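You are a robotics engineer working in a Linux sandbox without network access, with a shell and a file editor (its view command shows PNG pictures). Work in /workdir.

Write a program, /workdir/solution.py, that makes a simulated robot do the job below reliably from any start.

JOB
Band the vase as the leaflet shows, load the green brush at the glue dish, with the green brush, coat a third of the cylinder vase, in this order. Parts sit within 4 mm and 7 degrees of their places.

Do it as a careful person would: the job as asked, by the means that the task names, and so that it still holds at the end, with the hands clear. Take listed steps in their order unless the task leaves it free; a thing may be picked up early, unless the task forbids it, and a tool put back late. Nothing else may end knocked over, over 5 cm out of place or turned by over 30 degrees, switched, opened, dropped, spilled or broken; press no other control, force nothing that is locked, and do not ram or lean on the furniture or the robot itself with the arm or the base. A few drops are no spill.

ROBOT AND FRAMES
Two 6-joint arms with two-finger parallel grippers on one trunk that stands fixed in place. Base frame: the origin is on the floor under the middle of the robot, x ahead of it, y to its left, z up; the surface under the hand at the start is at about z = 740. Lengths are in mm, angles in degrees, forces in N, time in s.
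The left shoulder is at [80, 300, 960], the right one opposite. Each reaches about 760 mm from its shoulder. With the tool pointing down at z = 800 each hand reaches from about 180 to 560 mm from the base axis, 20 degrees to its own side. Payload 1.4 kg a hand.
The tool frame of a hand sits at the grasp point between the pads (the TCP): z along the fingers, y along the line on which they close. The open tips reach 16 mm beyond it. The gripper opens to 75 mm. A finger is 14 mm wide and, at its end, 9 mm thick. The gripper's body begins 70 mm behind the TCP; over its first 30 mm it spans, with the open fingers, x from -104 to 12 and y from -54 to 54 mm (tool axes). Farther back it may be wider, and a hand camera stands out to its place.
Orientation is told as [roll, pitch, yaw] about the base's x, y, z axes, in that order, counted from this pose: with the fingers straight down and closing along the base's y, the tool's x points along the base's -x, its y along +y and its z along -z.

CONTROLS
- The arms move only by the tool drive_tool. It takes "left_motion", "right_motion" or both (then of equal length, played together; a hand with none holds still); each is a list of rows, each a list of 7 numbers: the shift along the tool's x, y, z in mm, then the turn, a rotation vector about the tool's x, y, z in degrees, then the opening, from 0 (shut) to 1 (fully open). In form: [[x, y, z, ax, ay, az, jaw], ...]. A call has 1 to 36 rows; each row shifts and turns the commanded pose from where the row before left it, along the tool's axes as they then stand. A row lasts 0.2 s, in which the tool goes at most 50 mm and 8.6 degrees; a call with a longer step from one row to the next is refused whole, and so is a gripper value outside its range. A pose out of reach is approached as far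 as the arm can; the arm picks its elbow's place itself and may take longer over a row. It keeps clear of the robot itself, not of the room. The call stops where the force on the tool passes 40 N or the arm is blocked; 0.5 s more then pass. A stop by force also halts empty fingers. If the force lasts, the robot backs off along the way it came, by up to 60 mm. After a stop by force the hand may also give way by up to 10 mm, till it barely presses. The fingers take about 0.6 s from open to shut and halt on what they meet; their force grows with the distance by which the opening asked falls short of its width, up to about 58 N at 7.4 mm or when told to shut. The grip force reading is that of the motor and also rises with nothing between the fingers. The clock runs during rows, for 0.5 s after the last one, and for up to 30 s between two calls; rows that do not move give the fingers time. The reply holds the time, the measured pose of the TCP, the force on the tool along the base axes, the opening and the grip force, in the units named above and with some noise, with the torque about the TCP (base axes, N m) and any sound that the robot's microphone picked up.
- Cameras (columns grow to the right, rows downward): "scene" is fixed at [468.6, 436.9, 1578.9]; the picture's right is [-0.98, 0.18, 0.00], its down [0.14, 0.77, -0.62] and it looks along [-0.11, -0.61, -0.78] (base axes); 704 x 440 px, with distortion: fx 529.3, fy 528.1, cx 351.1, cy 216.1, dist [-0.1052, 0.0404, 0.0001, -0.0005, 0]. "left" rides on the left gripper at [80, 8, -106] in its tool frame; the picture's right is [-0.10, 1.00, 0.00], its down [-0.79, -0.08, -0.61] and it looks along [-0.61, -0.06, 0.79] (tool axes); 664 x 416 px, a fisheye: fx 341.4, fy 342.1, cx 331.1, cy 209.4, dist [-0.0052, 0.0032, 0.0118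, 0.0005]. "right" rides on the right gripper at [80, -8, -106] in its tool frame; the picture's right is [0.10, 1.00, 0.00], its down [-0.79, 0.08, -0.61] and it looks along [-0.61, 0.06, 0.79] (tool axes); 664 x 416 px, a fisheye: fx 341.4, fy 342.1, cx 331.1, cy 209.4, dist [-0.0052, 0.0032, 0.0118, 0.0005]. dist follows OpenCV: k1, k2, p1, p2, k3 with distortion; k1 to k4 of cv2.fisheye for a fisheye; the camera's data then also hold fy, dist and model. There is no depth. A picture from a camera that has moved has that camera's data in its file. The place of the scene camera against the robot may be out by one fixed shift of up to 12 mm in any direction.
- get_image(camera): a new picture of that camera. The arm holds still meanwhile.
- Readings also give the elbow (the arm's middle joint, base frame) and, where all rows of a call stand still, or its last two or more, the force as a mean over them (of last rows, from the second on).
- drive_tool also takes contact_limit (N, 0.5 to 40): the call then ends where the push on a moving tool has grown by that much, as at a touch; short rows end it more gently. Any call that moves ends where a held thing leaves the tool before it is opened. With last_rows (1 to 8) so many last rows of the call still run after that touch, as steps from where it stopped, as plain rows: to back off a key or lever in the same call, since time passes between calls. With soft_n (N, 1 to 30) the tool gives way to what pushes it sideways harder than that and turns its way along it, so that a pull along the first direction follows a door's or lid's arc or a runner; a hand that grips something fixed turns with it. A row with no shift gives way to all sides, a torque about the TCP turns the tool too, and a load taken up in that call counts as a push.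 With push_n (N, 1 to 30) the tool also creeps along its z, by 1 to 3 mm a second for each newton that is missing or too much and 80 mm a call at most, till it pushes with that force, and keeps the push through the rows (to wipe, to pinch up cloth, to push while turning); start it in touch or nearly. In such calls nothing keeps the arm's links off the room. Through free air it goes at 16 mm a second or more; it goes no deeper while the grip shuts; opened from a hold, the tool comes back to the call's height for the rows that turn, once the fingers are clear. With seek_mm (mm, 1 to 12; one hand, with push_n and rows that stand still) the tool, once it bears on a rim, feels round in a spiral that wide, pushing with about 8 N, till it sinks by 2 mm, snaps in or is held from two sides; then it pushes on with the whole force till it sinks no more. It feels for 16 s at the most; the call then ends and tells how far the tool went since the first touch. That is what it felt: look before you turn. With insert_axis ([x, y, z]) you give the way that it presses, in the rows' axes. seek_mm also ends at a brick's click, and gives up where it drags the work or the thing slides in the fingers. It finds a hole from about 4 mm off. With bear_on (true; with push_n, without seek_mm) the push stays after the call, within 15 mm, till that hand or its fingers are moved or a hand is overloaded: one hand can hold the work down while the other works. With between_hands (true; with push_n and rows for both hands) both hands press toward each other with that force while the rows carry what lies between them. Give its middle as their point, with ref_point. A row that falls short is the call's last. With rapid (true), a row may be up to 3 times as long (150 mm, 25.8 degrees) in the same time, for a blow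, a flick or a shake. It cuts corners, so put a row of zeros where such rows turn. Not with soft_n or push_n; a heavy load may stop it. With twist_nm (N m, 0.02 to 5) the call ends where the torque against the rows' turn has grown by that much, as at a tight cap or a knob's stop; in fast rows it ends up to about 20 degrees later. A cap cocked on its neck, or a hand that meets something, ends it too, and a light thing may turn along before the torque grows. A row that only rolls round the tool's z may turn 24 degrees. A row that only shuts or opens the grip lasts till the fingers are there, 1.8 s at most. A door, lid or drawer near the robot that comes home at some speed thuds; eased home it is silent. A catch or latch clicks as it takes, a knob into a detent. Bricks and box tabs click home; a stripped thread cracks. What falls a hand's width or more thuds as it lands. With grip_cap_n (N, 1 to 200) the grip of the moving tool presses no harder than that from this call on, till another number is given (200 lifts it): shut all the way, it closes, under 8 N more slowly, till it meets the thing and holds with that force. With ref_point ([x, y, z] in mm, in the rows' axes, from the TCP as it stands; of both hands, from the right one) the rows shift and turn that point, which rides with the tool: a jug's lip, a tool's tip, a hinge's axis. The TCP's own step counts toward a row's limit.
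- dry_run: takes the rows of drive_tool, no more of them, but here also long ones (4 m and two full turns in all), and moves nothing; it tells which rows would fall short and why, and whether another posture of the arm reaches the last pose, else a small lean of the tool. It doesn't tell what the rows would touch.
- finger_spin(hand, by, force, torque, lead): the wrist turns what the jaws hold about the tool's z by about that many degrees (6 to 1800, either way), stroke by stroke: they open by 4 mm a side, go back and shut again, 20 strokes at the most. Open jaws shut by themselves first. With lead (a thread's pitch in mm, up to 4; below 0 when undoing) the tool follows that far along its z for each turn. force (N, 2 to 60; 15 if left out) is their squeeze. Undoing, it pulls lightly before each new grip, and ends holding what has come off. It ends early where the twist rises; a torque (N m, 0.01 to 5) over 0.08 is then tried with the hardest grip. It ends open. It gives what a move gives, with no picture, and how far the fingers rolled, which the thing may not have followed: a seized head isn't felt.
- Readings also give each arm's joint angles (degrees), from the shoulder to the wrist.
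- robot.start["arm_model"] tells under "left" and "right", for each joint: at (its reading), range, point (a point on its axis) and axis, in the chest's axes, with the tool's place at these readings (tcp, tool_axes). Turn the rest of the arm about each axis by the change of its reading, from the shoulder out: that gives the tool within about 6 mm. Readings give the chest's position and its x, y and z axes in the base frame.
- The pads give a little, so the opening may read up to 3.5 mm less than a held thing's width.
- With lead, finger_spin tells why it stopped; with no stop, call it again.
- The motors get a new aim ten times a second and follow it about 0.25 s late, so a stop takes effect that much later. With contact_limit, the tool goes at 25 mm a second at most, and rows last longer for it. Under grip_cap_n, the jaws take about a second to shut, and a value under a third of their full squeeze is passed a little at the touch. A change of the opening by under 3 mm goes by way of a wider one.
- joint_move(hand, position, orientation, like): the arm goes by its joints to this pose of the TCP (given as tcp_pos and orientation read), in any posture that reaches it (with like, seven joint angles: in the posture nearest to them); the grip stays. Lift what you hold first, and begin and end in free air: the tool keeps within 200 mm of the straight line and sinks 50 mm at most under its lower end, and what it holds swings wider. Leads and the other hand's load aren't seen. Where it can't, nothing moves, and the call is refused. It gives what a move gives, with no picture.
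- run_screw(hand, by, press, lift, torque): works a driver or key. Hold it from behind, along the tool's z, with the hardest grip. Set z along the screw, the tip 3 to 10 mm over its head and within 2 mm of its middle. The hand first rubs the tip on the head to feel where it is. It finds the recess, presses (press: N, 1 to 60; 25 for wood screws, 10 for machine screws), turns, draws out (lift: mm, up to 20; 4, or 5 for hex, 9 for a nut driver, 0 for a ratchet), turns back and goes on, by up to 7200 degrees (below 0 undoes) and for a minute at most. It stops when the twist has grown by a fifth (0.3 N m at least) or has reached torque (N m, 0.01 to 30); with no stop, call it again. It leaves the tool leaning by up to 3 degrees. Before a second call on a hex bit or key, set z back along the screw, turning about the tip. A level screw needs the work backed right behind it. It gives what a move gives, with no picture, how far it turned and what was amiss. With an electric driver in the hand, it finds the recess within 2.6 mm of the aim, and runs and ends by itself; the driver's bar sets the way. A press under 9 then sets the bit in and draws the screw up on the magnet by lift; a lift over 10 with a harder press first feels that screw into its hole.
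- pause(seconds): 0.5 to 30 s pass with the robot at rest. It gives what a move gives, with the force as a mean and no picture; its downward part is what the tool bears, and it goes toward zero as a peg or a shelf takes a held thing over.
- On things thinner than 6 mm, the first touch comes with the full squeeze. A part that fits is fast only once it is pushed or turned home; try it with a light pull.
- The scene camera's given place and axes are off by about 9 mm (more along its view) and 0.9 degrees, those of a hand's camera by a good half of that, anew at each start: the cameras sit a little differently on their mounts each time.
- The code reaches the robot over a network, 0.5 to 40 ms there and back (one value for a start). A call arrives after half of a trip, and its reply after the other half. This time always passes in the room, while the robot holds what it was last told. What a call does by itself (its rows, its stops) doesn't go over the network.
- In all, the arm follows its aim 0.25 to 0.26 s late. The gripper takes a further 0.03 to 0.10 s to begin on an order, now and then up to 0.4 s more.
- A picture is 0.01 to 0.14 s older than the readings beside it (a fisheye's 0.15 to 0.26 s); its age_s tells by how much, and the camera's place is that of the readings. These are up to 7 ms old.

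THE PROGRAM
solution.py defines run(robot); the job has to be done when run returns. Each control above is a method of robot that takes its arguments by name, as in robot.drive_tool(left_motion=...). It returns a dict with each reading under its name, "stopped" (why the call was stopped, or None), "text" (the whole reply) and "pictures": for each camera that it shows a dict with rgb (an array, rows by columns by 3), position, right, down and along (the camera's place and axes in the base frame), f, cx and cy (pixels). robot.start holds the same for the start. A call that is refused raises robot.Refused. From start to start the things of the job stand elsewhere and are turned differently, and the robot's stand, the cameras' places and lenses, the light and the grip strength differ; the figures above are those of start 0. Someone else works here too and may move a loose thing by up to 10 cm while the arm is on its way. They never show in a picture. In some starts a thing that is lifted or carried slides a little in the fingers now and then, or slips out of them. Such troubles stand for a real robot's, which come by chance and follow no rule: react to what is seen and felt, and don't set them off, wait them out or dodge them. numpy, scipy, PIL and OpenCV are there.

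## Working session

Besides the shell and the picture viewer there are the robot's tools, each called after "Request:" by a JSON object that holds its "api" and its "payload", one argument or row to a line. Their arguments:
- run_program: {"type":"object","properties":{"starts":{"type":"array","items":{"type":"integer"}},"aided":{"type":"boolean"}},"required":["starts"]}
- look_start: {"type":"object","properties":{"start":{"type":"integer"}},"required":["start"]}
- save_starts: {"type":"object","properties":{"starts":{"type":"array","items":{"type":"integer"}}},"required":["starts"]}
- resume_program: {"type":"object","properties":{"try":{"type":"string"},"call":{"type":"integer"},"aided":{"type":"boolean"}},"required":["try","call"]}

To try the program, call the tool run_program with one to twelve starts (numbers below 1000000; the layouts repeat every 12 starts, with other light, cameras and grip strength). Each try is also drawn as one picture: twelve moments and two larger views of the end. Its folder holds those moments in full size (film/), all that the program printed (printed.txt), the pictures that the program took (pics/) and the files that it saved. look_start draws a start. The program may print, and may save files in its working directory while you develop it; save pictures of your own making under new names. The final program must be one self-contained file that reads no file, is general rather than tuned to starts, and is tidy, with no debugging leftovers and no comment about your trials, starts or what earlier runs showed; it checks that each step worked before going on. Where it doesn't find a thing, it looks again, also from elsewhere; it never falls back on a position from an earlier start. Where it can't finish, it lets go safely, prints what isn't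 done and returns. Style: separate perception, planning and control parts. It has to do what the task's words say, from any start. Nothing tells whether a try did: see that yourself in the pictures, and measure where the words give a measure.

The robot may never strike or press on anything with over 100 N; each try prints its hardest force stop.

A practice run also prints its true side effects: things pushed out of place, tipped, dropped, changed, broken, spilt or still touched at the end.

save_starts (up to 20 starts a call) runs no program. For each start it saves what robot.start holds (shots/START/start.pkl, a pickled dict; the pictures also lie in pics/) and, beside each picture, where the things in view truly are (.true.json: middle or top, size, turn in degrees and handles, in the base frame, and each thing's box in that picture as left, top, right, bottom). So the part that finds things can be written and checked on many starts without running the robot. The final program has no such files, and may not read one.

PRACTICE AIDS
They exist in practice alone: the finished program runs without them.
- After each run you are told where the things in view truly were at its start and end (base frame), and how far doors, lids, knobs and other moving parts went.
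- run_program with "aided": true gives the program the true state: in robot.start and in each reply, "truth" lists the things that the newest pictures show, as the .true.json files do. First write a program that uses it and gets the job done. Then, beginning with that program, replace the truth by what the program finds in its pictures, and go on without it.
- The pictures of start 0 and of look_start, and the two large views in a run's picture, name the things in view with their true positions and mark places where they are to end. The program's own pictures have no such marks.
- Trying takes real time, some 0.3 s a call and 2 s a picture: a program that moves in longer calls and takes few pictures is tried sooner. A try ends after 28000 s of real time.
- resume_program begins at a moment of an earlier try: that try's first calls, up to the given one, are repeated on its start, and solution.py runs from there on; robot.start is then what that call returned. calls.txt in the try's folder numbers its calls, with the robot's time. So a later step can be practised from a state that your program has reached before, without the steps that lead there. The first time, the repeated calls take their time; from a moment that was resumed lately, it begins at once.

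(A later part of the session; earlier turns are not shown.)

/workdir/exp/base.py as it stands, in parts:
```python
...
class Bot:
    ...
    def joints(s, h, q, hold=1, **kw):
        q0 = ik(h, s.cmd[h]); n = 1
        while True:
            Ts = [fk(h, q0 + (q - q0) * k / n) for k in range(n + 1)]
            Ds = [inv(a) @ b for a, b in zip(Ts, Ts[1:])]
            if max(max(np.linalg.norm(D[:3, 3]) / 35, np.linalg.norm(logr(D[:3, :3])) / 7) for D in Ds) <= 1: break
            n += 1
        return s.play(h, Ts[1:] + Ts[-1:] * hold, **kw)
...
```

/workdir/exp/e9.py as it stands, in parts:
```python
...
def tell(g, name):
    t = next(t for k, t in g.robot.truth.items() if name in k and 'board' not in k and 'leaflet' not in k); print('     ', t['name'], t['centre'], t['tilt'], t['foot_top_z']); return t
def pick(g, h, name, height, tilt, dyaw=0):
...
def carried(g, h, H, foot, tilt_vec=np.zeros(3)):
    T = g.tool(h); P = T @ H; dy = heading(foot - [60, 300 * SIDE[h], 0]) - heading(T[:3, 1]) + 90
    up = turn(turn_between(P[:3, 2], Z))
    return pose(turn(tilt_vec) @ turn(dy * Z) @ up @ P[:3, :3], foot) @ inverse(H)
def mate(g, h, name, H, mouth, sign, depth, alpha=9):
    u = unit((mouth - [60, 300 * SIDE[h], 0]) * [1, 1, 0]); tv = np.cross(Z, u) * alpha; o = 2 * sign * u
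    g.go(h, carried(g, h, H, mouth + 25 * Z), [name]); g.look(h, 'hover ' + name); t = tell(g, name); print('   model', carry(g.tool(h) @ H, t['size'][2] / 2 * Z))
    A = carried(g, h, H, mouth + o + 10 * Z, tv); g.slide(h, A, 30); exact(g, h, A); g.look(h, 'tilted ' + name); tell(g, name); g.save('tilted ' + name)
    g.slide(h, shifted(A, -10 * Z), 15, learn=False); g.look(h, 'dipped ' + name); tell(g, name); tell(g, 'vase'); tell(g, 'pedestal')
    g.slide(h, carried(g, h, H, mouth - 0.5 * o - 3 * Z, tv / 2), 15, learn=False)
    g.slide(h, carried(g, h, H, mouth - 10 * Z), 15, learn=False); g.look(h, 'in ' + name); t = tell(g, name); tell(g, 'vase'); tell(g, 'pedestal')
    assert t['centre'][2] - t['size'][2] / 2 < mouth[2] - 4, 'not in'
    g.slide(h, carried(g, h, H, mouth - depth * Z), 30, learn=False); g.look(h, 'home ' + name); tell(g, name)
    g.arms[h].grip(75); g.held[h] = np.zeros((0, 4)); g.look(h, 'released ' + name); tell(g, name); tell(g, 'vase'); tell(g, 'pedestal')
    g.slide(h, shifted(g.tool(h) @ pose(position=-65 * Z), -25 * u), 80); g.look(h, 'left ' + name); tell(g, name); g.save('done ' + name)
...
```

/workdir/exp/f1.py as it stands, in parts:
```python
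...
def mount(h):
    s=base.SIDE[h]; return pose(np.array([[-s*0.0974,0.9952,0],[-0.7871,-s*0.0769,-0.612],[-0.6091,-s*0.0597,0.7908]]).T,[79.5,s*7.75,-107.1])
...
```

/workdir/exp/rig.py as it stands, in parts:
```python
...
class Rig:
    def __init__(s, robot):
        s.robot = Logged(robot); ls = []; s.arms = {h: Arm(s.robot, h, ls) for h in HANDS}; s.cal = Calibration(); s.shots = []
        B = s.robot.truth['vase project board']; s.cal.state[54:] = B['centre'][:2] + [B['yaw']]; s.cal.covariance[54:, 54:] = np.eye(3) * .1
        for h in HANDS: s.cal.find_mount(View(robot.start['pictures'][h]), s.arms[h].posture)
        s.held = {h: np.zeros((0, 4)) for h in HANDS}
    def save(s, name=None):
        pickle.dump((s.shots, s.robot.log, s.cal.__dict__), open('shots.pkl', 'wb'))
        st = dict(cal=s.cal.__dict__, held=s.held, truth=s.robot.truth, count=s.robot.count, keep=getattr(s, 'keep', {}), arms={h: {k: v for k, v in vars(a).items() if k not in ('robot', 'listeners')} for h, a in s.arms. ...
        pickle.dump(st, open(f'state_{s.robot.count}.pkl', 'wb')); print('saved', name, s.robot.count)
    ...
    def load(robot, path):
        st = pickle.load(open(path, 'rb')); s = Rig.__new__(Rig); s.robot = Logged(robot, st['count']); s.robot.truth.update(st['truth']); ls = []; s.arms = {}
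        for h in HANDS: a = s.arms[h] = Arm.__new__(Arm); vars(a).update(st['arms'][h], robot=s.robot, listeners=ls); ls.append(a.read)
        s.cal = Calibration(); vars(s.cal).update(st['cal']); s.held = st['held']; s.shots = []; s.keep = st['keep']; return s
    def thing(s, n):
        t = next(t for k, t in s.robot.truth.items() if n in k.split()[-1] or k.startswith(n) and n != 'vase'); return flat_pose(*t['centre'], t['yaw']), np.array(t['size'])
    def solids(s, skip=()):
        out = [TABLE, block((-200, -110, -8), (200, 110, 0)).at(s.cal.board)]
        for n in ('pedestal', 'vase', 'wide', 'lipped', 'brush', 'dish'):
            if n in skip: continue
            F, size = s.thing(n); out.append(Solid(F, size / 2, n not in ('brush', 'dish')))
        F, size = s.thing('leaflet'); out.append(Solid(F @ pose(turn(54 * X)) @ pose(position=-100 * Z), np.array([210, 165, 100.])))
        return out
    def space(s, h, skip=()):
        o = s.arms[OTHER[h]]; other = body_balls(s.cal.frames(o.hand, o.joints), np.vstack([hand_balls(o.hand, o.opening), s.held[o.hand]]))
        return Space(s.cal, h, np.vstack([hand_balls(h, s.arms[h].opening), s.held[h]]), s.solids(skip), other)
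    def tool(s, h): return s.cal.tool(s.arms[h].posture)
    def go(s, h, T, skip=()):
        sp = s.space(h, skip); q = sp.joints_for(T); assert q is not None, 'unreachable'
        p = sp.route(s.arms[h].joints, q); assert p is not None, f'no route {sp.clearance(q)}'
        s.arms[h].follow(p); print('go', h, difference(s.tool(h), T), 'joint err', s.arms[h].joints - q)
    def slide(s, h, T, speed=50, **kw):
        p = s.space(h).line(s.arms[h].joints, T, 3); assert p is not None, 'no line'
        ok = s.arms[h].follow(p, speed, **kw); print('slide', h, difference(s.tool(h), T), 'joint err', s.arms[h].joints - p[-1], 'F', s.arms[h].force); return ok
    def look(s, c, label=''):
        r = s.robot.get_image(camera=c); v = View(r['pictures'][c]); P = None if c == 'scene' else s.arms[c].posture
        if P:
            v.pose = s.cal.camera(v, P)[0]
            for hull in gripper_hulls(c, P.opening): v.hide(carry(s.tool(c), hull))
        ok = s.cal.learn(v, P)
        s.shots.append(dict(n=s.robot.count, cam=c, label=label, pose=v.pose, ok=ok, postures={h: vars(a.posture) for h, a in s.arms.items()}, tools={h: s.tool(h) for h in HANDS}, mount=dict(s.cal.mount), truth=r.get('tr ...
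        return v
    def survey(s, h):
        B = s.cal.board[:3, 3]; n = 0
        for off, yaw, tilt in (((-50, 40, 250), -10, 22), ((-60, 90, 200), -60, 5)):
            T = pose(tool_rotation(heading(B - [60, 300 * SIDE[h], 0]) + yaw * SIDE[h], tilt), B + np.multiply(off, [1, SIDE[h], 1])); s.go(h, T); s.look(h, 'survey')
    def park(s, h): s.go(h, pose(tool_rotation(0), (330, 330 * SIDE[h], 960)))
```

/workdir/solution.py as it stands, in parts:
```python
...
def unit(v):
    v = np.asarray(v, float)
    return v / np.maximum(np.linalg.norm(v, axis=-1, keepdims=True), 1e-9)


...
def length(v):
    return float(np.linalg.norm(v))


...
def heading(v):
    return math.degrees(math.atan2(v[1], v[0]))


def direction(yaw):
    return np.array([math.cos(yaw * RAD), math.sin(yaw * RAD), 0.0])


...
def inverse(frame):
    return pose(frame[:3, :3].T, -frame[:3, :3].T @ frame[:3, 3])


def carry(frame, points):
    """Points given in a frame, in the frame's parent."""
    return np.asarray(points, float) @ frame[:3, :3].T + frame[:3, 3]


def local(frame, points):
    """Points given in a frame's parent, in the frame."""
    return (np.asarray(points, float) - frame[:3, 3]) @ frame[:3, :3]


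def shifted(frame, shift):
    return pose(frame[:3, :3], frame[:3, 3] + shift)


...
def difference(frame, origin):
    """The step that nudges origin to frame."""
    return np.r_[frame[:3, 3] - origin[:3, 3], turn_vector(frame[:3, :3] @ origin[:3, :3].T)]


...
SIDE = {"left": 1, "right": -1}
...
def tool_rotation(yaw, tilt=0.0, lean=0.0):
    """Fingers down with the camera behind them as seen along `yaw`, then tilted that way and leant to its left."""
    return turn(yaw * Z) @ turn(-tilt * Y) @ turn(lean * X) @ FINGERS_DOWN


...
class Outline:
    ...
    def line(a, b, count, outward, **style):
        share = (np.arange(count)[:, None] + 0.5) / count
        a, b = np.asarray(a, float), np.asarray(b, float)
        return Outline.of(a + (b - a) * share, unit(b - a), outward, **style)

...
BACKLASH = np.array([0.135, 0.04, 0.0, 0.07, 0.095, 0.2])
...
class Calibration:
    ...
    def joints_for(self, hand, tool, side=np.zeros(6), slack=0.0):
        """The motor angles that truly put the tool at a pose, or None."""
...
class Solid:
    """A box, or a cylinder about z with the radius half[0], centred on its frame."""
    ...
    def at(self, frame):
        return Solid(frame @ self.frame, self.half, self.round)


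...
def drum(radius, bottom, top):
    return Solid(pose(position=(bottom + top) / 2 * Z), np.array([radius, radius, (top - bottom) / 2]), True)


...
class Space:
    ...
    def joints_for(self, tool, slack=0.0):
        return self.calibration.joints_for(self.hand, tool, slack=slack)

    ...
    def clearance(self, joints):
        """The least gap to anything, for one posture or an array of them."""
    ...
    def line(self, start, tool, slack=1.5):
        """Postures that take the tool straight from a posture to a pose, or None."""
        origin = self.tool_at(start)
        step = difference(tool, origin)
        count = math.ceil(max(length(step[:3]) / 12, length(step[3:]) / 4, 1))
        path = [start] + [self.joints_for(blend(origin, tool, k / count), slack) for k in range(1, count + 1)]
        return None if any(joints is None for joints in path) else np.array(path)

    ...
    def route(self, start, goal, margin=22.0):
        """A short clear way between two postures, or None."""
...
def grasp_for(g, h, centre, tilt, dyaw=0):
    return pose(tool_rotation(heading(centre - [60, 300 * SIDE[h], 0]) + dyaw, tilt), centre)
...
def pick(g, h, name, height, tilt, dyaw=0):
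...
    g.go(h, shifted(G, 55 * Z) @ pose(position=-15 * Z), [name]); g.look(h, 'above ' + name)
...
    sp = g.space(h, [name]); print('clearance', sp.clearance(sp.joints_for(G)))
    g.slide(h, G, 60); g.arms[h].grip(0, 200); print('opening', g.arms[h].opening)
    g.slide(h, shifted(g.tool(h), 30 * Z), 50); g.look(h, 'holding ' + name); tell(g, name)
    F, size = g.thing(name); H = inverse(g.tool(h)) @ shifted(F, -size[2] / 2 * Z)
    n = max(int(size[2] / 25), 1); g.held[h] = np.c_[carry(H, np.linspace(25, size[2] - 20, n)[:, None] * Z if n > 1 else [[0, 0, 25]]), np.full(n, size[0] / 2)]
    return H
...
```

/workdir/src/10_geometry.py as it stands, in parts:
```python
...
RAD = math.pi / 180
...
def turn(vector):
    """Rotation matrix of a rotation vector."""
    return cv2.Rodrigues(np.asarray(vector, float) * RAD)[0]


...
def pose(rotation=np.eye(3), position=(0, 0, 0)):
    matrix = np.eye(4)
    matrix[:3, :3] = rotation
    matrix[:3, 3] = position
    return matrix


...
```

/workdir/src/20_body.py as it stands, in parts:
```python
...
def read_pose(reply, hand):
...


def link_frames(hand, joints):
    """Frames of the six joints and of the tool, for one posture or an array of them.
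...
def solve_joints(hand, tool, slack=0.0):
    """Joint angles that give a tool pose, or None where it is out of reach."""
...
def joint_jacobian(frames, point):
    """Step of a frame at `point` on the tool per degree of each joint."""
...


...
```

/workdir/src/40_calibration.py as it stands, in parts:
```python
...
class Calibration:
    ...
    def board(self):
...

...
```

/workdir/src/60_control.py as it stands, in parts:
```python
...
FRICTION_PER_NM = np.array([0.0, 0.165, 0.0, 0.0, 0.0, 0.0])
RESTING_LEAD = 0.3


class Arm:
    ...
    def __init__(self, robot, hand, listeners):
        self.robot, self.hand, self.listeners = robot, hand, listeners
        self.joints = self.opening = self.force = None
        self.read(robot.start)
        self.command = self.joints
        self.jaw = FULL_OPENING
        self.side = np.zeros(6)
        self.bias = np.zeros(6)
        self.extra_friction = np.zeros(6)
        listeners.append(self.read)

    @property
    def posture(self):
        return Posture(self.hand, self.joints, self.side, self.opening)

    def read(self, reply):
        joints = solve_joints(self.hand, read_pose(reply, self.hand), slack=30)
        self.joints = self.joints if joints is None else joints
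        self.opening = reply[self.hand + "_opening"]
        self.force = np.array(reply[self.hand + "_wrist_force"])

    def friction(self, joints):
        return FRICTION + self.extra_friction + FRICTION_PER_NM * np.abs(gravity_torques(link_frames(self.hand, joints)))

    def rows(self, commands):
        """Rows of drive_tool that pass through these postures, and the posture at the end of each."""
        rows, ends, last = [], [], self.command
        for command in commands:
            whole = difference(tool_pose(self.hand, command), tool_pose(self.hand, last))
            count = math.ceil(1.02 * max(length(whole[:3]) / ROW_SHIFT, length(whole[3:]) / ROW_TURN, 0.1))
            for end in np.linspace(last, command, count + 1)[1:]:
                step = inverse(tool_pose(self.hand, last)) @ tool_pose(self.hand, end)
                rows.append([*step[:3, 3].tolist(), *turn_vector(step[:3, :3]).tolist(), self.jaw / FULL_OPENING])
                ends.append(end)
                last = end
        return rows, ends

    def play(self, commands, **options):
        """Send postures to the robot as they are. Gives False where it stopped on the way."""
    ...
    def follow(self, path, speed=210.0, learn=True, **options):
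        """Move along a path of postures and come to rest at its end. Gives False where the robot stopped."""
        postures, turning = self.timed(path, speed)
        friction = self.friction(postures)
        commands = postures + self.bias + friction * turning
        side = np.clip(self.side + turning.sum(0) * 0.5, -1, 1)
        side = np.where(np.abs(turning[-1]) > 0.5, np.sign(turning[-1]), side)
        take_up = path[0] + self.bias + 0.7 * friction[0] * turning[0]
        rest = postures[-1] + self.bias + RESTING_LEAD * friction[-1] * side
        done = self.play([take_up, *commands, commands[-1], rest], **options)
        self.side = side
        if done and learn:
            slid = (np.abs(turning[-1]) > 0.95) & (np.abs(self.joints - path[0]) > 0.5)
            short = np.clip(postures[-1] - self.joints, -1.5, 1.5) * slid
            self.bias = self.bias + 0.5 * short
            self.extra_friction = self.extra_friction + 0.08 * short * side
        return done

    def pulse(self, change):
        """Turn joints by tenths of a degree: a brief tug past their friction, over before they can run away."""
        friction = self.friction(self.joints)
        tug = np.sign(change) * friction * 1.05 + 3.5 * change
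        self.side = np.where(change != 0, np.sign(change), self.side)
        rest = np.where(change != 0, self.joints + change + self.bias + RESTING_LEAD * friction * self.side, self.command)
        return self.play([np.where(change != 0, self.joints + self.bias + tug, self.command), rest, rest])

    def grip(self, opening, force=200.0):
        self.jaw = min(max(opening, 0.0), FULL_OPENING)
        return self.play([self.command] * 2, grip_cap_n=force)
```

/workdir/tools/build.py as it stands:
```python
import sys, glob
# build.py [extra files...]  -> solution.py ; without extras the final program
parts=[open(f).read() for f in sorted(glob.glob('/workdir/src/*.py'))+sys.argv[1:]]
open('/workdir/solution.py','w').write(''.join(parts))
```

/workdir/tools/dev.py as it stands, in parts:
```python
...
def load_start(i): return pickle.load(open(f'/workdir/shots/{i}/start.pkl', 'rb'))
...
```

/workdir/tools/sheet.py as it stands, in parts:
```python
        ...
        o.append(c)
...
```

View /workdir/viz/a.png

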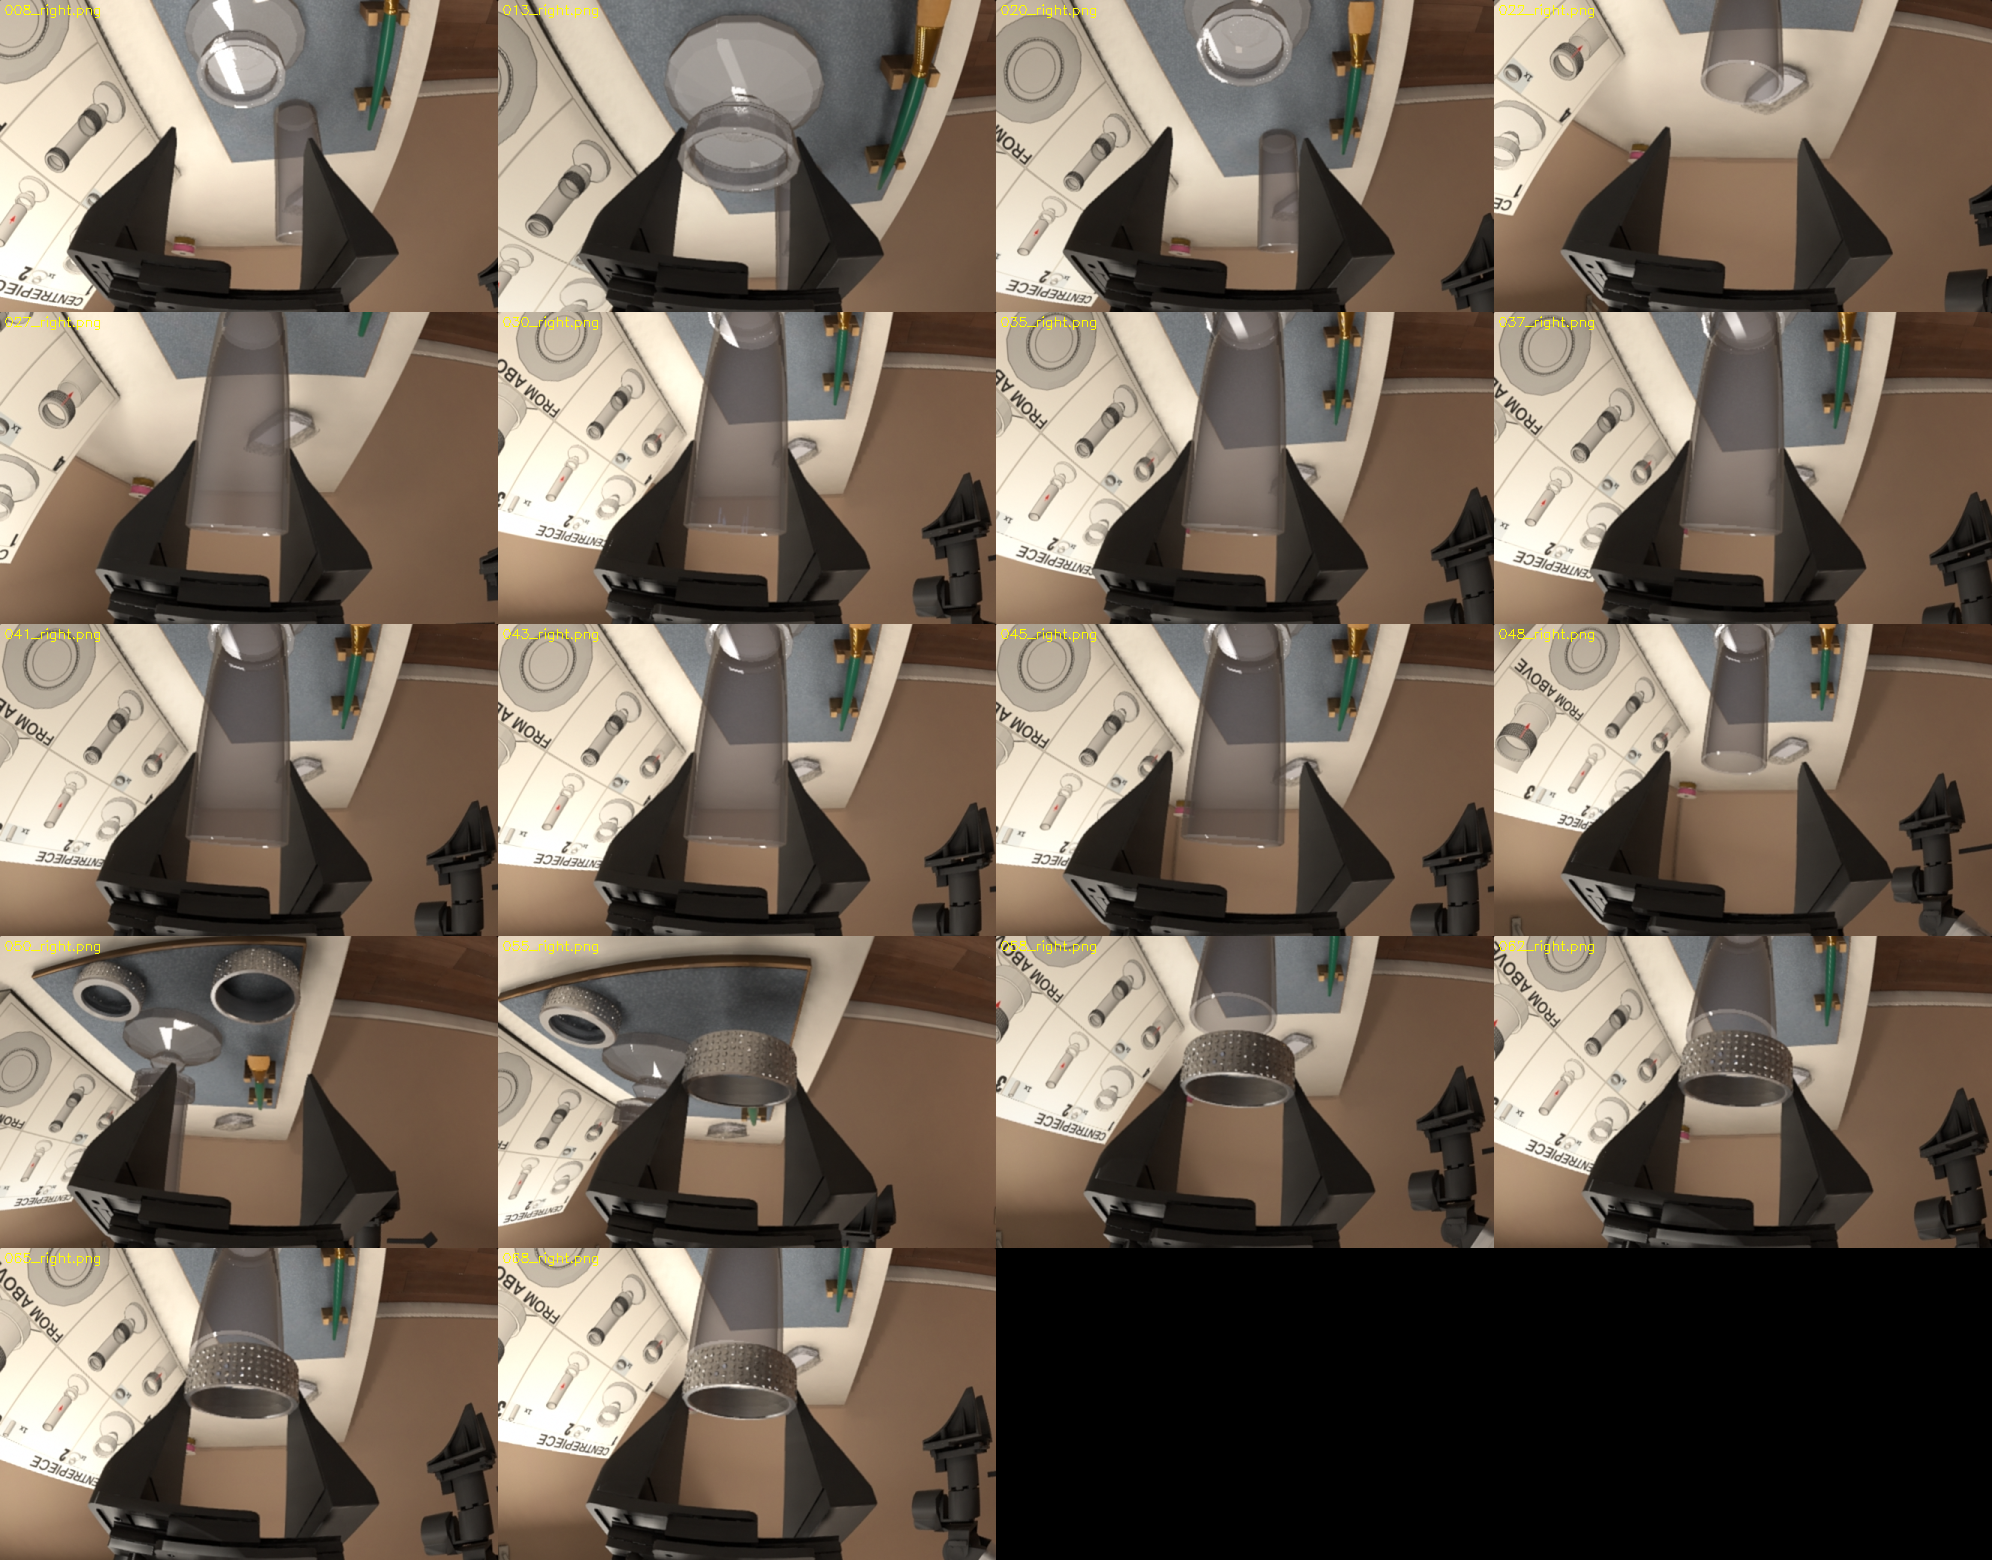

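```bash
cd /workdir
python - <<'E'
exec(open('tools/dev.py').read())
sh,log,cal=pickle.load(open('/workdir/runs/015_start9/shots.pkl','rb'))
s=load_start(9); T=read_pose(s,'right'); D=[];TAU=[]
for c,n,kw,r in log:
    if n!='drive_tool': continue
    for row in kw['right_motion']: T=T@pose(turn(row[3:6]),row[:3])
    q=solve_joints('right',read_pose(r,'right'),30); cmd=solve_joints('right',T,30)
    fr=link_frames('right',q); J=joint_jacobian(fr,fr[6][:3,3])
    F=np.array(r.get('right_mean force',r['right_wrist_force'])); M=np.array(r['right_torque'])
    tau=J[:3].T@F/RAD/1000+J[3:].T@M
    D.append(cmd-q);TAU.append(tau); print(c,cmd-q,tau,F)
D=np.array(D);TAU=np.array(TAU)
for j in range(6): print(j,np.polyfit(TAU[:,j],D[:,j],1),1/np.polyfit(D[:,j],TAU[:,j],1)[0],np.corrcoef(TAU[:,j],D[:,j])[0,1])
print(log[-1][3].keys())
E
```

```text
2 [ 0.15 -0.62 -0.29  0.47 -0.18 -0.35] [ 0.08 -0.41 -0.35 -0.11 -0.03  0.02] [0.1 0.3 1. ]
4 [-0.23 -0.06  0.47 -0.01 -0.29 -0.37] [ 0.27 -0.63 -0.45 -0.05 -0.1   0.03] [-0.2  0.7  1.6]
6 [-0.18  0.07  0.22 -0.77  0.2   0.37] [ 0.28  0.26  0.4   0.29 -0.09  0.01] [-1.1  0.1 -0.3]
8 [-0.19 -0.01  0.26 -0.77 -0.37  0.13] [ 0.54 -0.22 -0.33 -0.2  -0.18  0.03] [0.3 1.3 0.2]
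9 [-0.16  0.05  0.16 -0.73 -0.45  0.16] [ 0.22  0.03  0.06  0.06  0.1  -0.09] [-0.24  0.28  0.06]
10 [ 0.02 -2.69 -1.28 -0.24 -0.06 -0.07] [-0.46  1.77  0.79 -0.12  0.16 -0.02] [ 1.3 -0.4 -4.2]
12 [ 0.22 -2.37 -0.42 -0.79  0.05 -0.02] [ 0.16  1.68  0.88 -0.04 -0.06  0.03] [ 0.5  0.7 -4.5]
13 [ 0.28 -0.91  0.02 -2.52  0.16 -0.18] [-0.46 -0.25 -0.06  0.01  0.04 -0.05] [ 0.1 -1.3  0.6]
14 [ 0.24 -0.91 -0.04 -0.37  0.12 -0.2 ] [-0.17 -0.05 -0.12 -0.08  0.11 -0.01] [ 0.44 -0.18  0.  ]
15 [-0.07 -0.55 -0.18  0.68 -0.11  0.24] [-0.01  0.28  0.11 -0.06  0.02 -0.02] [ 0.3  0.1 -0.8]
17 [ 0.12  0.28  0.26  0.12 -0.35 -0.1 ] [ 0.12 -0.01 -0.02 -0.02 -0.03  0.02] [-0.1  0.2  0. ]
19 [-0.01 -0.14  0.32 -0.58 -0.18  0.32] [-0.19 -0.01 -0.41 -0.43  0.08  0.  ] [ 2.   0.9 -0.3]
20 [ 0.04 -0.12  0.26 -0.53 -0.11  0.28] [-0.14 -0.    0.19  0.21  0.06 -0.03] [-0.74 -0.72  0.18]
21 [ 0.01 -1.2  -0.07 -0.5  -0.05 -0.03] [-0.57  1.35  0.61 -0.03  0.17 -0.01] [ 1.6 -0.1 -2.5]
23 [-0.29 -1.47  0.38 -1.62  0.16 -0.04] [-0.19  0.8   0.26 -0.15  0.08 -0.04] [ 1.8  0.3 -2. ]
25 [-0.29 -0.59 -0.79 -0.11  0.13 -0.07] [ 0.05  1.06  1.19  0.48 -0.02  0.02] [-1.4 -0.5 -2.6]
26 [-0.21 -1.41 -0.6  -0.41  0.25  0.34] [ 0.18  0.71  0.56  0.13 -0.1   0.04] [-0.2  0.4 -1.7]
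27 [-0.19 -1.33 -0.79 -0.3   0.35  0.36] [-0.3   0.84  0.88  0.35  0.09 -0.06] [-0.5 -1.1 -2. ]
29 [-0.2  -0.42 -0.37 -0.64  0.34  0.34] [ 0.11  0.64  0.78  0.36 -0.03 -0.01] [-1.1 -0.3 -1.5]
31 [-0.22 -1.59  0.25 -1.27  0.15  0.24] [ 0.25  0.46 -0.29 -0.43 -0.08 -0.01] [ 2.1  1.6 -1.2]
32 [-0.19 -1.11 -0.15 -0.85  0.05  0.32] [ 0.25  0.48  0.14 -0.09 -0.1   0.03] [ 0.7  1.  -1.3]
34 [-0.22 -0.17 -0.31 -0.8  -0.3   0.34] [ 0.08  0.72  0.92  0.45 -0.01  0.04] [-1.1 -0.2 -1.6]
36 [-0.22 -0.17 -0.28 -0.82 -0.36  0.26] [ 0.07  0.15  0.16  0.08 -0.    0.02] [-0.19  0.18 -0.31]
38 [ 0.15 -0.55  0.26  0.58  0.25 -0.12] [ 0.22  0.17 -0.15 -0.22 -0.09  0.02] [ 0.9  1.1 -0.4]
40 [ 0.41 -0.09  0.12 -0.65 -0.11  0.06] [ 0.05  0.07  0.11  0.08 -0.03 -0.  ] [-0.2  0.   0. ]
42 [ 0.31  0.14 -0.11 -0.68 -0.16 -0.03] [ 0.04 -0.05  0.1   0.06 -0.03  0.04] [-0.5 -0.1  0.5]
43 [ 0.3   0.12 -0.08 -0.69 -0.11  0.04] [-0.09 -0.03  0.08  0.05  0.05 -0.01] [-0.08 -0.42  0.39]
44 [ 0.11 -0.45 -0.25  0.71 -0.04 -0.02] [ 0.22  0.15  0.04 -0.   -0.11  0.  ] [-0.1  0.7 -0.7]
46 [-0.08 -0.32  0.15 -0.13  0.6  -0.07] [-0.09  0.4   0.52  0.23  0.02 -0.01] [-0.4 -0.5 -1.1]
48 [-0.04  0.18 -0.37  0.26  0.58  0.39] [ 0.04 -0.21  0.07  0.19 -0.   -0.02] [-0.9 -0.4  0.5]
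49 [-0.13  0.23 -0.61  0.43  0.43  0.14] [ 0.04  0.49  0.95  0.58 -0.01 -0.01] [-2.  -0.9 -1.4]
50 [-0.1   0.23 -0.56  0.39  0.45  0.16] [ 0.05  0.55  0.75  0.39 -0.03  0.01] [-1.1 -0.4 -1.4]
52 [-0.13  0.11  0.45 -0.21  0.42  0.14] [ 0.12 -0.28 -0.21 -0.06 -0.09  0.02] [-0.2  0.2  0.6]
54 [-0.11 -0.61  0.88 -0.24  0.35  0.12] [ 0.32 -0.38 -0.62 -0.34 -0.11 -0.01] [0.7 1.1 1. ]
55 [-0.11  0.57  0.8  -0.15  0.34  0.04] [-0.04 -1.22 -1.09 -0.23  0.05 -0.01] [-0.1 -0.1  3.5]
0 [-0.23 -0.03] -2.9398366382371206 -0.2773900064106056
1 [-0.87 -0.28] -1.7009843445118258 -0.7162098031379877
2 [-0.7   0.06] -1.1364952882634956 -0.786382097119781
3 [ 0.4  -0.41] 17.741525459307724 0.15022339919071195
4 [-0.19  0.06] -66.13879859215885 -0.0529872849365338
5 [-0.53  0.09] -88.98615544889503 -0.07702152870410665
dict_keys(['stopped', 'text', 'taken', 'truth'])
```

```bash
cd /workdir && python - <<'E'
s=open('src/60_control.py').read()
s=s.replace("""RESTING_LEAD = 0.3
""","""RESTING_LEAD = 0.3
JOINT_GIVE = np.array([0.72, 0.72, 0.72, 5.7, 5.7, 5.7])
""")
s=s.replace("""        self.extra_friction = np.zeros(6)
        listeners""","""        self.extra_friction = np.zeros(6)
        self.load, self.load_centre = 0.0, np.zeros(3)
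        listeners""")
s=s.replace('''    def read(self, reply):''','''    @property
    def angles(self):
        """The joints' angles as they would read without backlash."""
        return self.joints - BACKLASH * self.side

    def read(self, reply):''')
s=s.replace('''    def rows(self, commands):''','''    def offset(self, joints):
        """How far the command has to stand from a posture to hold it, with the load in the hand."""
        frames = link_frames(self.hand, joints)
        levers = joint_jacobian(frames, carry(frames[6], self.load_centre))[2] / RAD / 1000
        return self.bias + JOINT_GIVE * self.load * levers

    def rows(self, commands):''')
s=s.replace("""        commands = postures + self.bias + friction * turning
""","""        commands = postures + [self.offset(joints) for joints in postures] + (friction + BACKLASH) * turning
""")
s=s.replace("""take_up = path[0] + self.bias + 0.7""","""take_up = path[0] + self.offset(path[0]) + 0.7""")
s=s.replace("""        rest = postures[-1] + self.bias + RESTING_LEAD * friction[-1] * side
""","""        goal = postures[-1] + BACKLASH * side
        rest = goal + self.offset(goal) + RESTING_LEAD * friction[-1] * side
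""")
s=s.replace("short = np.clip(postures[-1] - self.joints,","short = np.clip(goal - self.joints,")
a=s.index("        friction = self.friction(self.joints)\n        tug"); b=s.index("    def grip")
s=s[:a]+'''        friction, sign = self.friction(self.joints), np.sign(change)
        change = change + BACKLASH * (sign - self.side) * (sign != 0)
        held = self.joints + self.offset(self.joints)
        tug = np.where(sign != 0, held + sign * friction * 1.05 + 3.5 * change, self.command)
        rest = np.where(sign != 0, held + change + RESTING_LEAD * friction * sign, self.command)
        self.side = np.where(sign != 0, sign, self.side)
        return self.play([tug, rest, rest])

'''+s[b:]
open('src/60_control.py','w').write(s)
s=open('exp/rig.py').read()
s=s.replace("sp.route(s.arms[h].joints, q)","sp.route(s.arms[h].angles, q)").replace(".line(s.arms[h].joints, T, 3)",".line(s.arms[h].angles, T, 3)").replace("s.arms[h].joints - ","s.arms[h].angles - ")
s=s.replace("vars(a).update(st['arms'][h],","a.load, a.load_centre = 0., np.zeros(3); vars(a).update(st['arms'][h],").replace("s.keep = st['keep']","s.keep = st['keep'] or {}")
s=s.replace("s.shots = []\n        B =","s.shots = []; s.keep = {}\n        B =")
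open('exp/rig.py','w').write(s)
s=open('exp/e9.py').read()
s=s[:s.index('def mate')]+'''def watch(g, h, point, az, dist=210, elev=25):
    best = None
    for tilt in (10, 20, 30, 40, 50):
        for d in (0, 15, -15, 30, -30):
            R = tool_rotation(az + d, tilt); m = g.cal.mount[h]; eye = point - dist * (direction(az + d) * math.cos(elev * RAD) - Z * math.sin(elev * RAD))
            T = pose(R, eye - R @ m[:3, 3]); sp = g.space(h); q = sp.joints_for(T)
            if q is None or sp.clearance(q) < 20: continue
            p = local(T @ m, point); cost = abs(math.degrees(math.atan2(p[1], p[2])) + 14) + abs(d) / 3
            if best is None or cost < best[0]: best = cost, T
    print('watch', best[0]); g.go(h, best[1])
def servo(g, h, name, target):
    a = g.arms[h]
    for k in range(4):
        t = tell(g, name); e = target[:2] - t['centre'][:2]; goal = g.tool(h)[:3, 3][:2] + e
        if length(e) < 0.9: break
        for n in range(6):
            e = goal - g.tool(h)[:3, 3][:2]
            if length(e) < 0.4: break
            fr = g.cal.frames(h, a.joints, a.side); J = joint_jacobian(fr, fr[6][:3, 3])[:2, 3:5]; d = np.zeros(6); d[3:5] = np.linalg.solve(J, e); d = np.clip(d, -.4, .4) * (np.abs(d) > 0.06)
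            q = a.joints; a.pulse(d); print('   pulse', e, d[3:5], a.joints - q)
        g.look(h, 'servo ' + name)
def lower(g, h, dz, speed=15):
    a = g.arms[h]; fr = g.cal.frames(h, a.joints, a.side); d = dz / joint_jacobian(fr, fr[6][:3, 3])[2, 1]; T = g.tool(h)
    n = max(int(abs(dz) / speed / .2), 2); start = a.joints[1] + a.offset(a.joints)[1] + np.sign(d) * a.friction(a.joints)[1]; cmds = []
    for k in list(np.linspace(0, 1, n + 1)) + [1]: c = a.command.copy(); c[1] = start + d * k; cmds.append(c)
    c = c.copy(); c[1] -= np.sign(d) * .7 * a.friction(a.joints)[1]; a.play(cmds + [c] * 3); a.side[1] = np.sign(d); print('lower', dz, difference(g.tool(h), T), a.force)
def ring(g, h, name, H, depth):
    F, _ = g.thing('vase'); mouth = F[:3, 3] + 72.5 * Z; u = unit((mouth - [60, 300 * SIDE[h], 0]) * [1, 1, 0])
    g.slide(h, carried(g, h, H, mouth + 9 * Z), 40); g.look(h, 'hover ' + name); g.look('left', 'hover ' + name); g.save('hover ' + name)
    servo(g, h, name, mouth); g.look('left', 'aligned ' + name); t = tell(g, name)
    lower(g, h, mouth[2] - 9 - t['centre'][2] + t['size'][2] / 2); g.look(h, 'in ' + name); g.look('left', 'in ' + name); t = tell(g, name); tell(g, 'vase')
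    assert t['centre'][2] - t['size'][2] / 2 < mouth[2] - 4, 'not in'
    g.slide(h, shifted(g.tool(h), -(depth - 9) * Z), 30, learn=False); g.look(h, 'home ' + name); tell(g, name); tell(g, 'vase')
    g.arms[h].grip(75); g.held[h] = np.zeros((0, 4)); g.look(h, 'released ' + name); tell(g, name); tell(g, 'vase')
    g.slide(h, shifted(g.tool(h) @ pose(position=-65 * Z), -25 * u), 80); g.look(h, 'left ' + name); g.look('left', 'left ' + name); tell(g, name); tell(g, 'vase'); g.save('done ' + name)
def run(robot):
    g = Rig.load(robot, '/workdir/runs/015_start9/state_51.pkl'); h = 'right'
    try:
        t = tell(g, 'wide'); T = g.tool(h); u = unit((T[:3, 3] - [60, -300, 0]) * [1, 1, 0]); H = inverse(T) @ pose(turn(np.cross(Z, u) * 8.5), t['centre']) @ pose(position=-10 * Z)
        g.survey('left'); F, _ = g.thing('vase'); watch(g, 'left', F[:3, 3] + 72 * Z, -55)
        ring(g, h, 'wide', H, 75)
        H = pick(g, h, 'lipped', 19, 25, -30); F, _ = g.thing('vase'); g.go(h, carried(g, h, H, F[:3, 3] + 100 * Z), ['lipped'])
        ring(g, h, 'lipped', H, 15)
        g.look('scene')
    finally:
        g.save('end')
'''
open('exp/e10.py','w').write(s)
E
python tools/build.py exp/rig.py exp/e10.py && sed -i "s/assert t\['centre'\]/assert 1 or t['centre']/" solution.py && python tools/fake.py 9 runs/015_start9/state_51.pkl 2>&1| grep -v "^slide\|^look\|^   " | tail -22;  python tools/build.py exp/rig.py exp/e10.py
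```

```text
go left [ 0.77 -1.44 -2.88  0.14  0.02  0.14] joint err [-0.11  0.5  -0.24 -0.17 -0.19 -0.2 ]
saved end 53
Traceback (most recent call last):
  File "/workdir/tools/fake.py", line 28, in <module>
  File "<string>", line 988, in run
  File "<string>", line 925, in survey
  File "<string>", line 908, in go
AssertionError: unreachable
```

```bash
cd /workdir && python - <<'E'
s=open('exp/rig.py').read()
s=s.replace("""            T = pose(tool_rotation(heading(B - [60, 300 * SIDE[h], 0]) + yaw * SIDE[h], tilt), B + np.multiply(off, [1, SIDE[h], 1])); s.go(h, T); s.look(h, 'survey')""",
"""            for k in range(12):
                T = pose(tool_rotation(heading(B - [60, 300 * SIDE[h], 0]) + yaw * SIDE[h], tilt + k), B + np.multiply(np.add(off, [-10 * k, 15 * k, 0]), [1, SIDE[h], 1])); sp = s.space(h); q = sp.joints_for(T)
                if q is not None and sp.clearance(q) > 20: break
            s.go(h, T); s.look(h, 'survey')""")
open('exp/rig.py','w').write(s)
E
python tools/build.py exp/rig.py exp/e10.py && sed -i "s/assert t\['centre'\]/assert 1 or t['centre']/" solution.py && python tools/fake.py 9 runs/015_start9/state_51.pkl 2>&1| grep -v "^slide\|^look\|^   " | tail -22;  python tools/build.py exp/rig.py exp/e10.py
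```

```text
go left [ 0.27 -1.74  4.25 -0.53 -0.59 -0.38] joint err [-0.11 -0.38 -0.24 -0.17  0.19  0.2 ]
go left [ 0.04  1.18 -3.58  0.35  0.62  0.07] joint err [ 0.17  0.6  -0.11  0.24  0.09  0.1 ]
saved end 55
Traceback (most recent call last):
  File "/workdir/tools/fake.py", line 28, in <module>
  File "<string>", line 991, in run
  File "<string>", line 961, in watch
TypeError: 'NoneType' object is not subscriptable
```

```bash
cd /workdir && sed -i 's/def watch(g, h, point, az, dist=210, elev=25)/def watch(g, h, point, az, dist=270, elev=15)/' exp/e10.py
python tools/build.py exp/rig.py exp/e10.py && sed -i "s/assert t\['centre'\]/assert 1 or t['centre']/" solution.py && python tools/fake.py 9 runs/015_start9/state_51.pkl 2>&1| grep -v "^slide\|^look\|^   " | tail -22;  python tools/build.py exp/rig.py exp/e10.py
```

```text
go left [ 0.27 -1.74  4.25 -0.53 -0.59 -0.38] joint err [-0.11 -0.38 -0.24 -0.17  0.19  0.2 ]
go left [ 0.04  1.18 -3.58  0.35  0.62  0.07] joint err [ 0.17  0.6  -0.11  0.24  0.09  0.1 ]
watch 1.2150903603986798
go left [-1.14  0.62  0.33 -0.13 -0.04  0.33] joint err [-0.13 -0.38  0.41 -0.19 -0.32 -0.35]
saved hover wide 59
lower -68.5 [ -1.74  -1.32 -70.09  -3.25   5.39  -0.03] [ 0.1 -0.4  0.8]
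saved done wide 98
saved end 98
Traceback (most recent call last):
  File "/workdir/tools/fake.py", line 28, in <module>
  File "<string>", line 993, in run
  File "<string>", line 940, in pick
  File "<string>", line 909, in go
AssertionError: no route -3.807096601058589
```

```bash
cd /workdir && python - <<'E'
s=open('exp/e10.py').read()
s=s.replace("""F, size = g.thing(name); c = F[:3, 3] + (height - size[2] / 2) * Z; G = grasp_for(g, h, c, tilt, dyaw)
    g.go(""","""F, size = g.thing(name); c = F[:3, 3] + (height - size[2] / 2) * Z; sp = g.space(h, [name]); sp.solids = sp.solids[2:]
    def score(d):
        G = grasp_for(g, h, c, tilt, d); qs = [sp.joints_for(G), sp.joints_for(shifted(G, 55 * Z) @ pose(position=-15 * Z))]
        return -99 if any(q is None for q in qs) else min(sp.clearance(np.array(qs)).min(), 20) - abs(d) / 20
    dyaw = max(range(-90, 91, 10), key=score); print('dyaw', dyaw, score(dyaw)); G = grasp_for(g, h, c, tilt, dyaw)
    g.go(""")
open('exp/e10.py','w').write(s)
E
python tools/build.py exp/rig.py exp/e10.py && sed -i "s/assert t\['centre'\]/assert 1 or t['centre']/" solution.py && python tools/fake.py 9 runs/015_start9/state_51.pkl 2>&1| grep -v "^slide\|^look\|^   " | tail -12;  python tools/build.py exp/rig.py exp/e10.py
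```

```text
go left [-1.14  0.62  0.33 -0.13 -0.04  0.33] joint err [-0.13 -0.38  0.41 -0.19 -0.32 -0.35]
saved hover wide 59
lower -68.5 [ -1.74  -1.32 -70.09  -3.25   5.39  -0.03] [ 0.1 -0.4  0.8]
saved done wide 98
dyaw 40 -0.0696625242288178
saved end 98
Traceback (most recent call last):
  File "/workdir/tools/fake.py", line 28, in <module>
  File "<string>", line 997, in run
  File "<string>", line 944, in pick
  File "<string>", line 909, in go
AssertionError: no route 8.774711346829257
```

```bash
cd /workdir && python - <<'E'
s=open('exp/rig.py').read()
s=s.replace("F, size = s.thing(n); out.append(Solid(F, size / 2, n not in ('brush', 'dish')))","F, size = s.thing(n); out += [drum(52, -32, -20).at(F), drum(32, -32, 32).at(F)] if n == 'pedestal' else [Solid(F, size / 2, n not in ('brush', 'dish'))]")
open('exp/rig.py','w').write(s)
E
sed -i "s/'lipped', 19, 25, -30/'lipped', 19, 30, -30/" exp/e10.py
python tools/build.py exp/rig.py exp/e10.py && sed -i "s/assert t\['centre'\]/assert 1 or t['centre']/" solution.py && python tools/fake.py 9 runs/015_start9/state_51.pkl 2>&1| grep -v "^slide\|^look\|^   " | tail -12;  python tools/build.py exp/rig.py exp/e10.py
```

```text
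go left [-1.14  0.62  0.33 -0.13 -0.04  0.33] joint err [-0.13 -0.38  0.41 -0.19 -0.32 -0.35]
saved hover wide 59
lower -68.5 [ -1.74  -1.32 -70.09  -3.25   5.39  -0.03] [ 0.1 -0.4  0.8]
saved done wide 98
dyaw 40 9.752322487645898
saved end 98
Traceback (most recent call last):
  File "/workdir/tools/fake.py", line 28, in <module>
  File "<string>", line 997, in run
  File "<string>", line 944, in pick
  File "<string>", line 909, in go
AssertionError: no route 20.18652429578124
```

Request:
{"api": "resume_program", "payload": {
  "try": "015_start9",
  "call": 51,
  "aided": true
}}

```text
start 9: the program ran to its end; ended at 131 s after 54 calls; force stops 0; side effects: none; picture: runs/016_start9/film.png
truly, at the start (base frame, mm): glass pedestal middle [512.0, -98.0, 780.0], turned 177.0 degrees; cylinder vase middle [573.0, 2.0, 820.0], turned -138.0 degrees; wide rhinestone band middle [317.0, -116.0, 758.0], turned -41.0 degrees; lipped rhinestone band middle [392.0, -202.0, 756.0], turned -46.0 degrees; green brush middle [449.0, 5.0, 771.0], turned -138.0 degrees; glue dish middle [734.0, 169.0, 753.0], turned -82.0 degrees; vase project board middle [493.0, -62.0, 756.0], turned -138.0 degrees; vase leaflet middle [688.0, -264.0, 873.0], turned -145.0 degrees
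truly, at the end (base frame, mm): glass pedestal middle [437.0, -125.0, 780.0], turned 178.0 degrees; cylinder vase middle [437.0, -125.0, 870.0], turned -143.0 degrees; wide rhinestone band middle [437.0, -124.0, 822.0], turned -53.0 degrees; lipped rhinestone band middle [437.0, -124.0, 938.0], turned -77.0 degrees; green brush middle [449.0, 6.0, 771.0], turned -138.0 degrees; glue dish middle [734.0, 169.0, 753.0], turned -82.0 degrees; vase project board middle [493.0, -62.0, 756.0], turned -138.0 degrees; vase leaflet middle [688.0, -264.0, 873.0], turned -145.0 degrees
85 -0.04  0.04  0.62] joint err [ 0.1   0.    0.4  -0.35 -0.25 -0.46]
slide right [-0.1   0.64  1.16  0.22 -0.02 -0.13] joint err [ 0.03 -0.08 -0.14  0.1  -0.09  0.23] F [ 0.9 -0.3  0.7]
look 79 right hover lipped True
look 80 left hover lipped True
saved hover lipped 80
      lipped rhinestone band [438.0, -122.0, 959.0] 1 [951.0, 968.0]
   pulse [-1. -2.] [0.4 0.4] [-0.07 -0.06  0.12  1.16  0.74 -0.04]
   pulse [1.98 2.37] [-0.4 -0.4] [ 0.11  0.1  -0.14 -0.86 -0.52  0.08]
   pulse [-0.42 -0.79] [0.18 0.18] [-0.09 -0.03  0.07  0.68  0.69  0.01]
   pulse [0.88 2.16] [-0.4 -0.4] [ 0.05  0.03 -0.04 -0.7  -0.81 -0.05]
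   pulse [-0.42 -0.8 ] [0.18 0.19] [ 0.   -0.01  0.01  0.91  0.78  0.01]
   pulse [1.68 2.08] [-0.4  -0.39] [ 0.   -0.12  0.18 -0.87 -0.78 -0.01]
look 87 right servo lipped True
      lipped rhinestone band [436.0, -123.0, 959.0] 0 [950.0, 967.0]
   pulse [ 1. -1.] [-0.12  0.4 ] [ 0.04  0.05 -0.01 -0.22  1.12  0.03]
   pulse [-0.83  0.78] [ 0.11 -0.37] [-0.04  0.02 -0.06  0.72 -0.74 -0.03]
   pulse [1.54 0.56] [-0.4  0. ] [ 0.02  0.02 -0.05 -0.78  0.03  0.01]
   pulse [-0.9  -0.72] [0.28 0.09] [-0.06 -0.02  0.03  1.2   0.44 -0.04]
   pulse [2.51 2.26] [-0.4  -0.33] [ 0.02  0.    0.02 -0.93 -0.52  0.09]
look 93 right servo lipped True
      lipped rhinestone band [437.0, -124.0, 959.0] 1 [950.0, 967.0]
look 94 left aligned lipped True
      lipped rhinestone band [437.0, -124.0, 959.0] 1 [950.0, 967.0]
lower -17.5 [ -0.09   0.05 -19.51  -1.23   2.51   0.04] [-0.3 -0.5 -0.6]
look 96 right in lipped True
look 97 left in lipped True
      lipped rhinestone band [436.0, -124.0, 939.0] 3 [929.0, 949.0]
      cylinder vase [437.0, -124.0, 870.0] 0 [798.0, 943.0]
slide right [ 3.45  2.01  5.22  0.49 -0.87  0.05] joint err [ 0.01 -0.13 -0.75 -0.12 -0.08 -0.  ] F [-0.1 -0.4  2.8]
look 99 right home lipped True
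      lipped rhinestone band [440.0, -122.0, 939.0] 2 [929.0, 948.0]
      cylinder vase [438.0, -124.0, 871.0] 1 [798.0, 944.0]
look 101 right released lipped True
      lipped rhinestone band [437.0, -124.0, 938.0] 0 [930.0, 946.0]
      cylinder vase [437.0, -125.0, 870.0] 0 [798.0, 943.0]
slide right [ 0.27 -0.27  0.56  0.14  0.05 -0.2 ] joint err [-0.12  0.03 -0.16  0.12 -0.09  0.14] F [0.8 0.4 0.4]
look 103 right left lipped True
look 104 left left lipped True
      lipped rhinestone band [437.0, -124.0, 938.0] 0 [930.0, 946.0]
      cylinder vase [437.0, -125.0, 870.0] 0 [798.0, 943.0]
saved done lipped 104
look 105 scene  True
saved end 105
```

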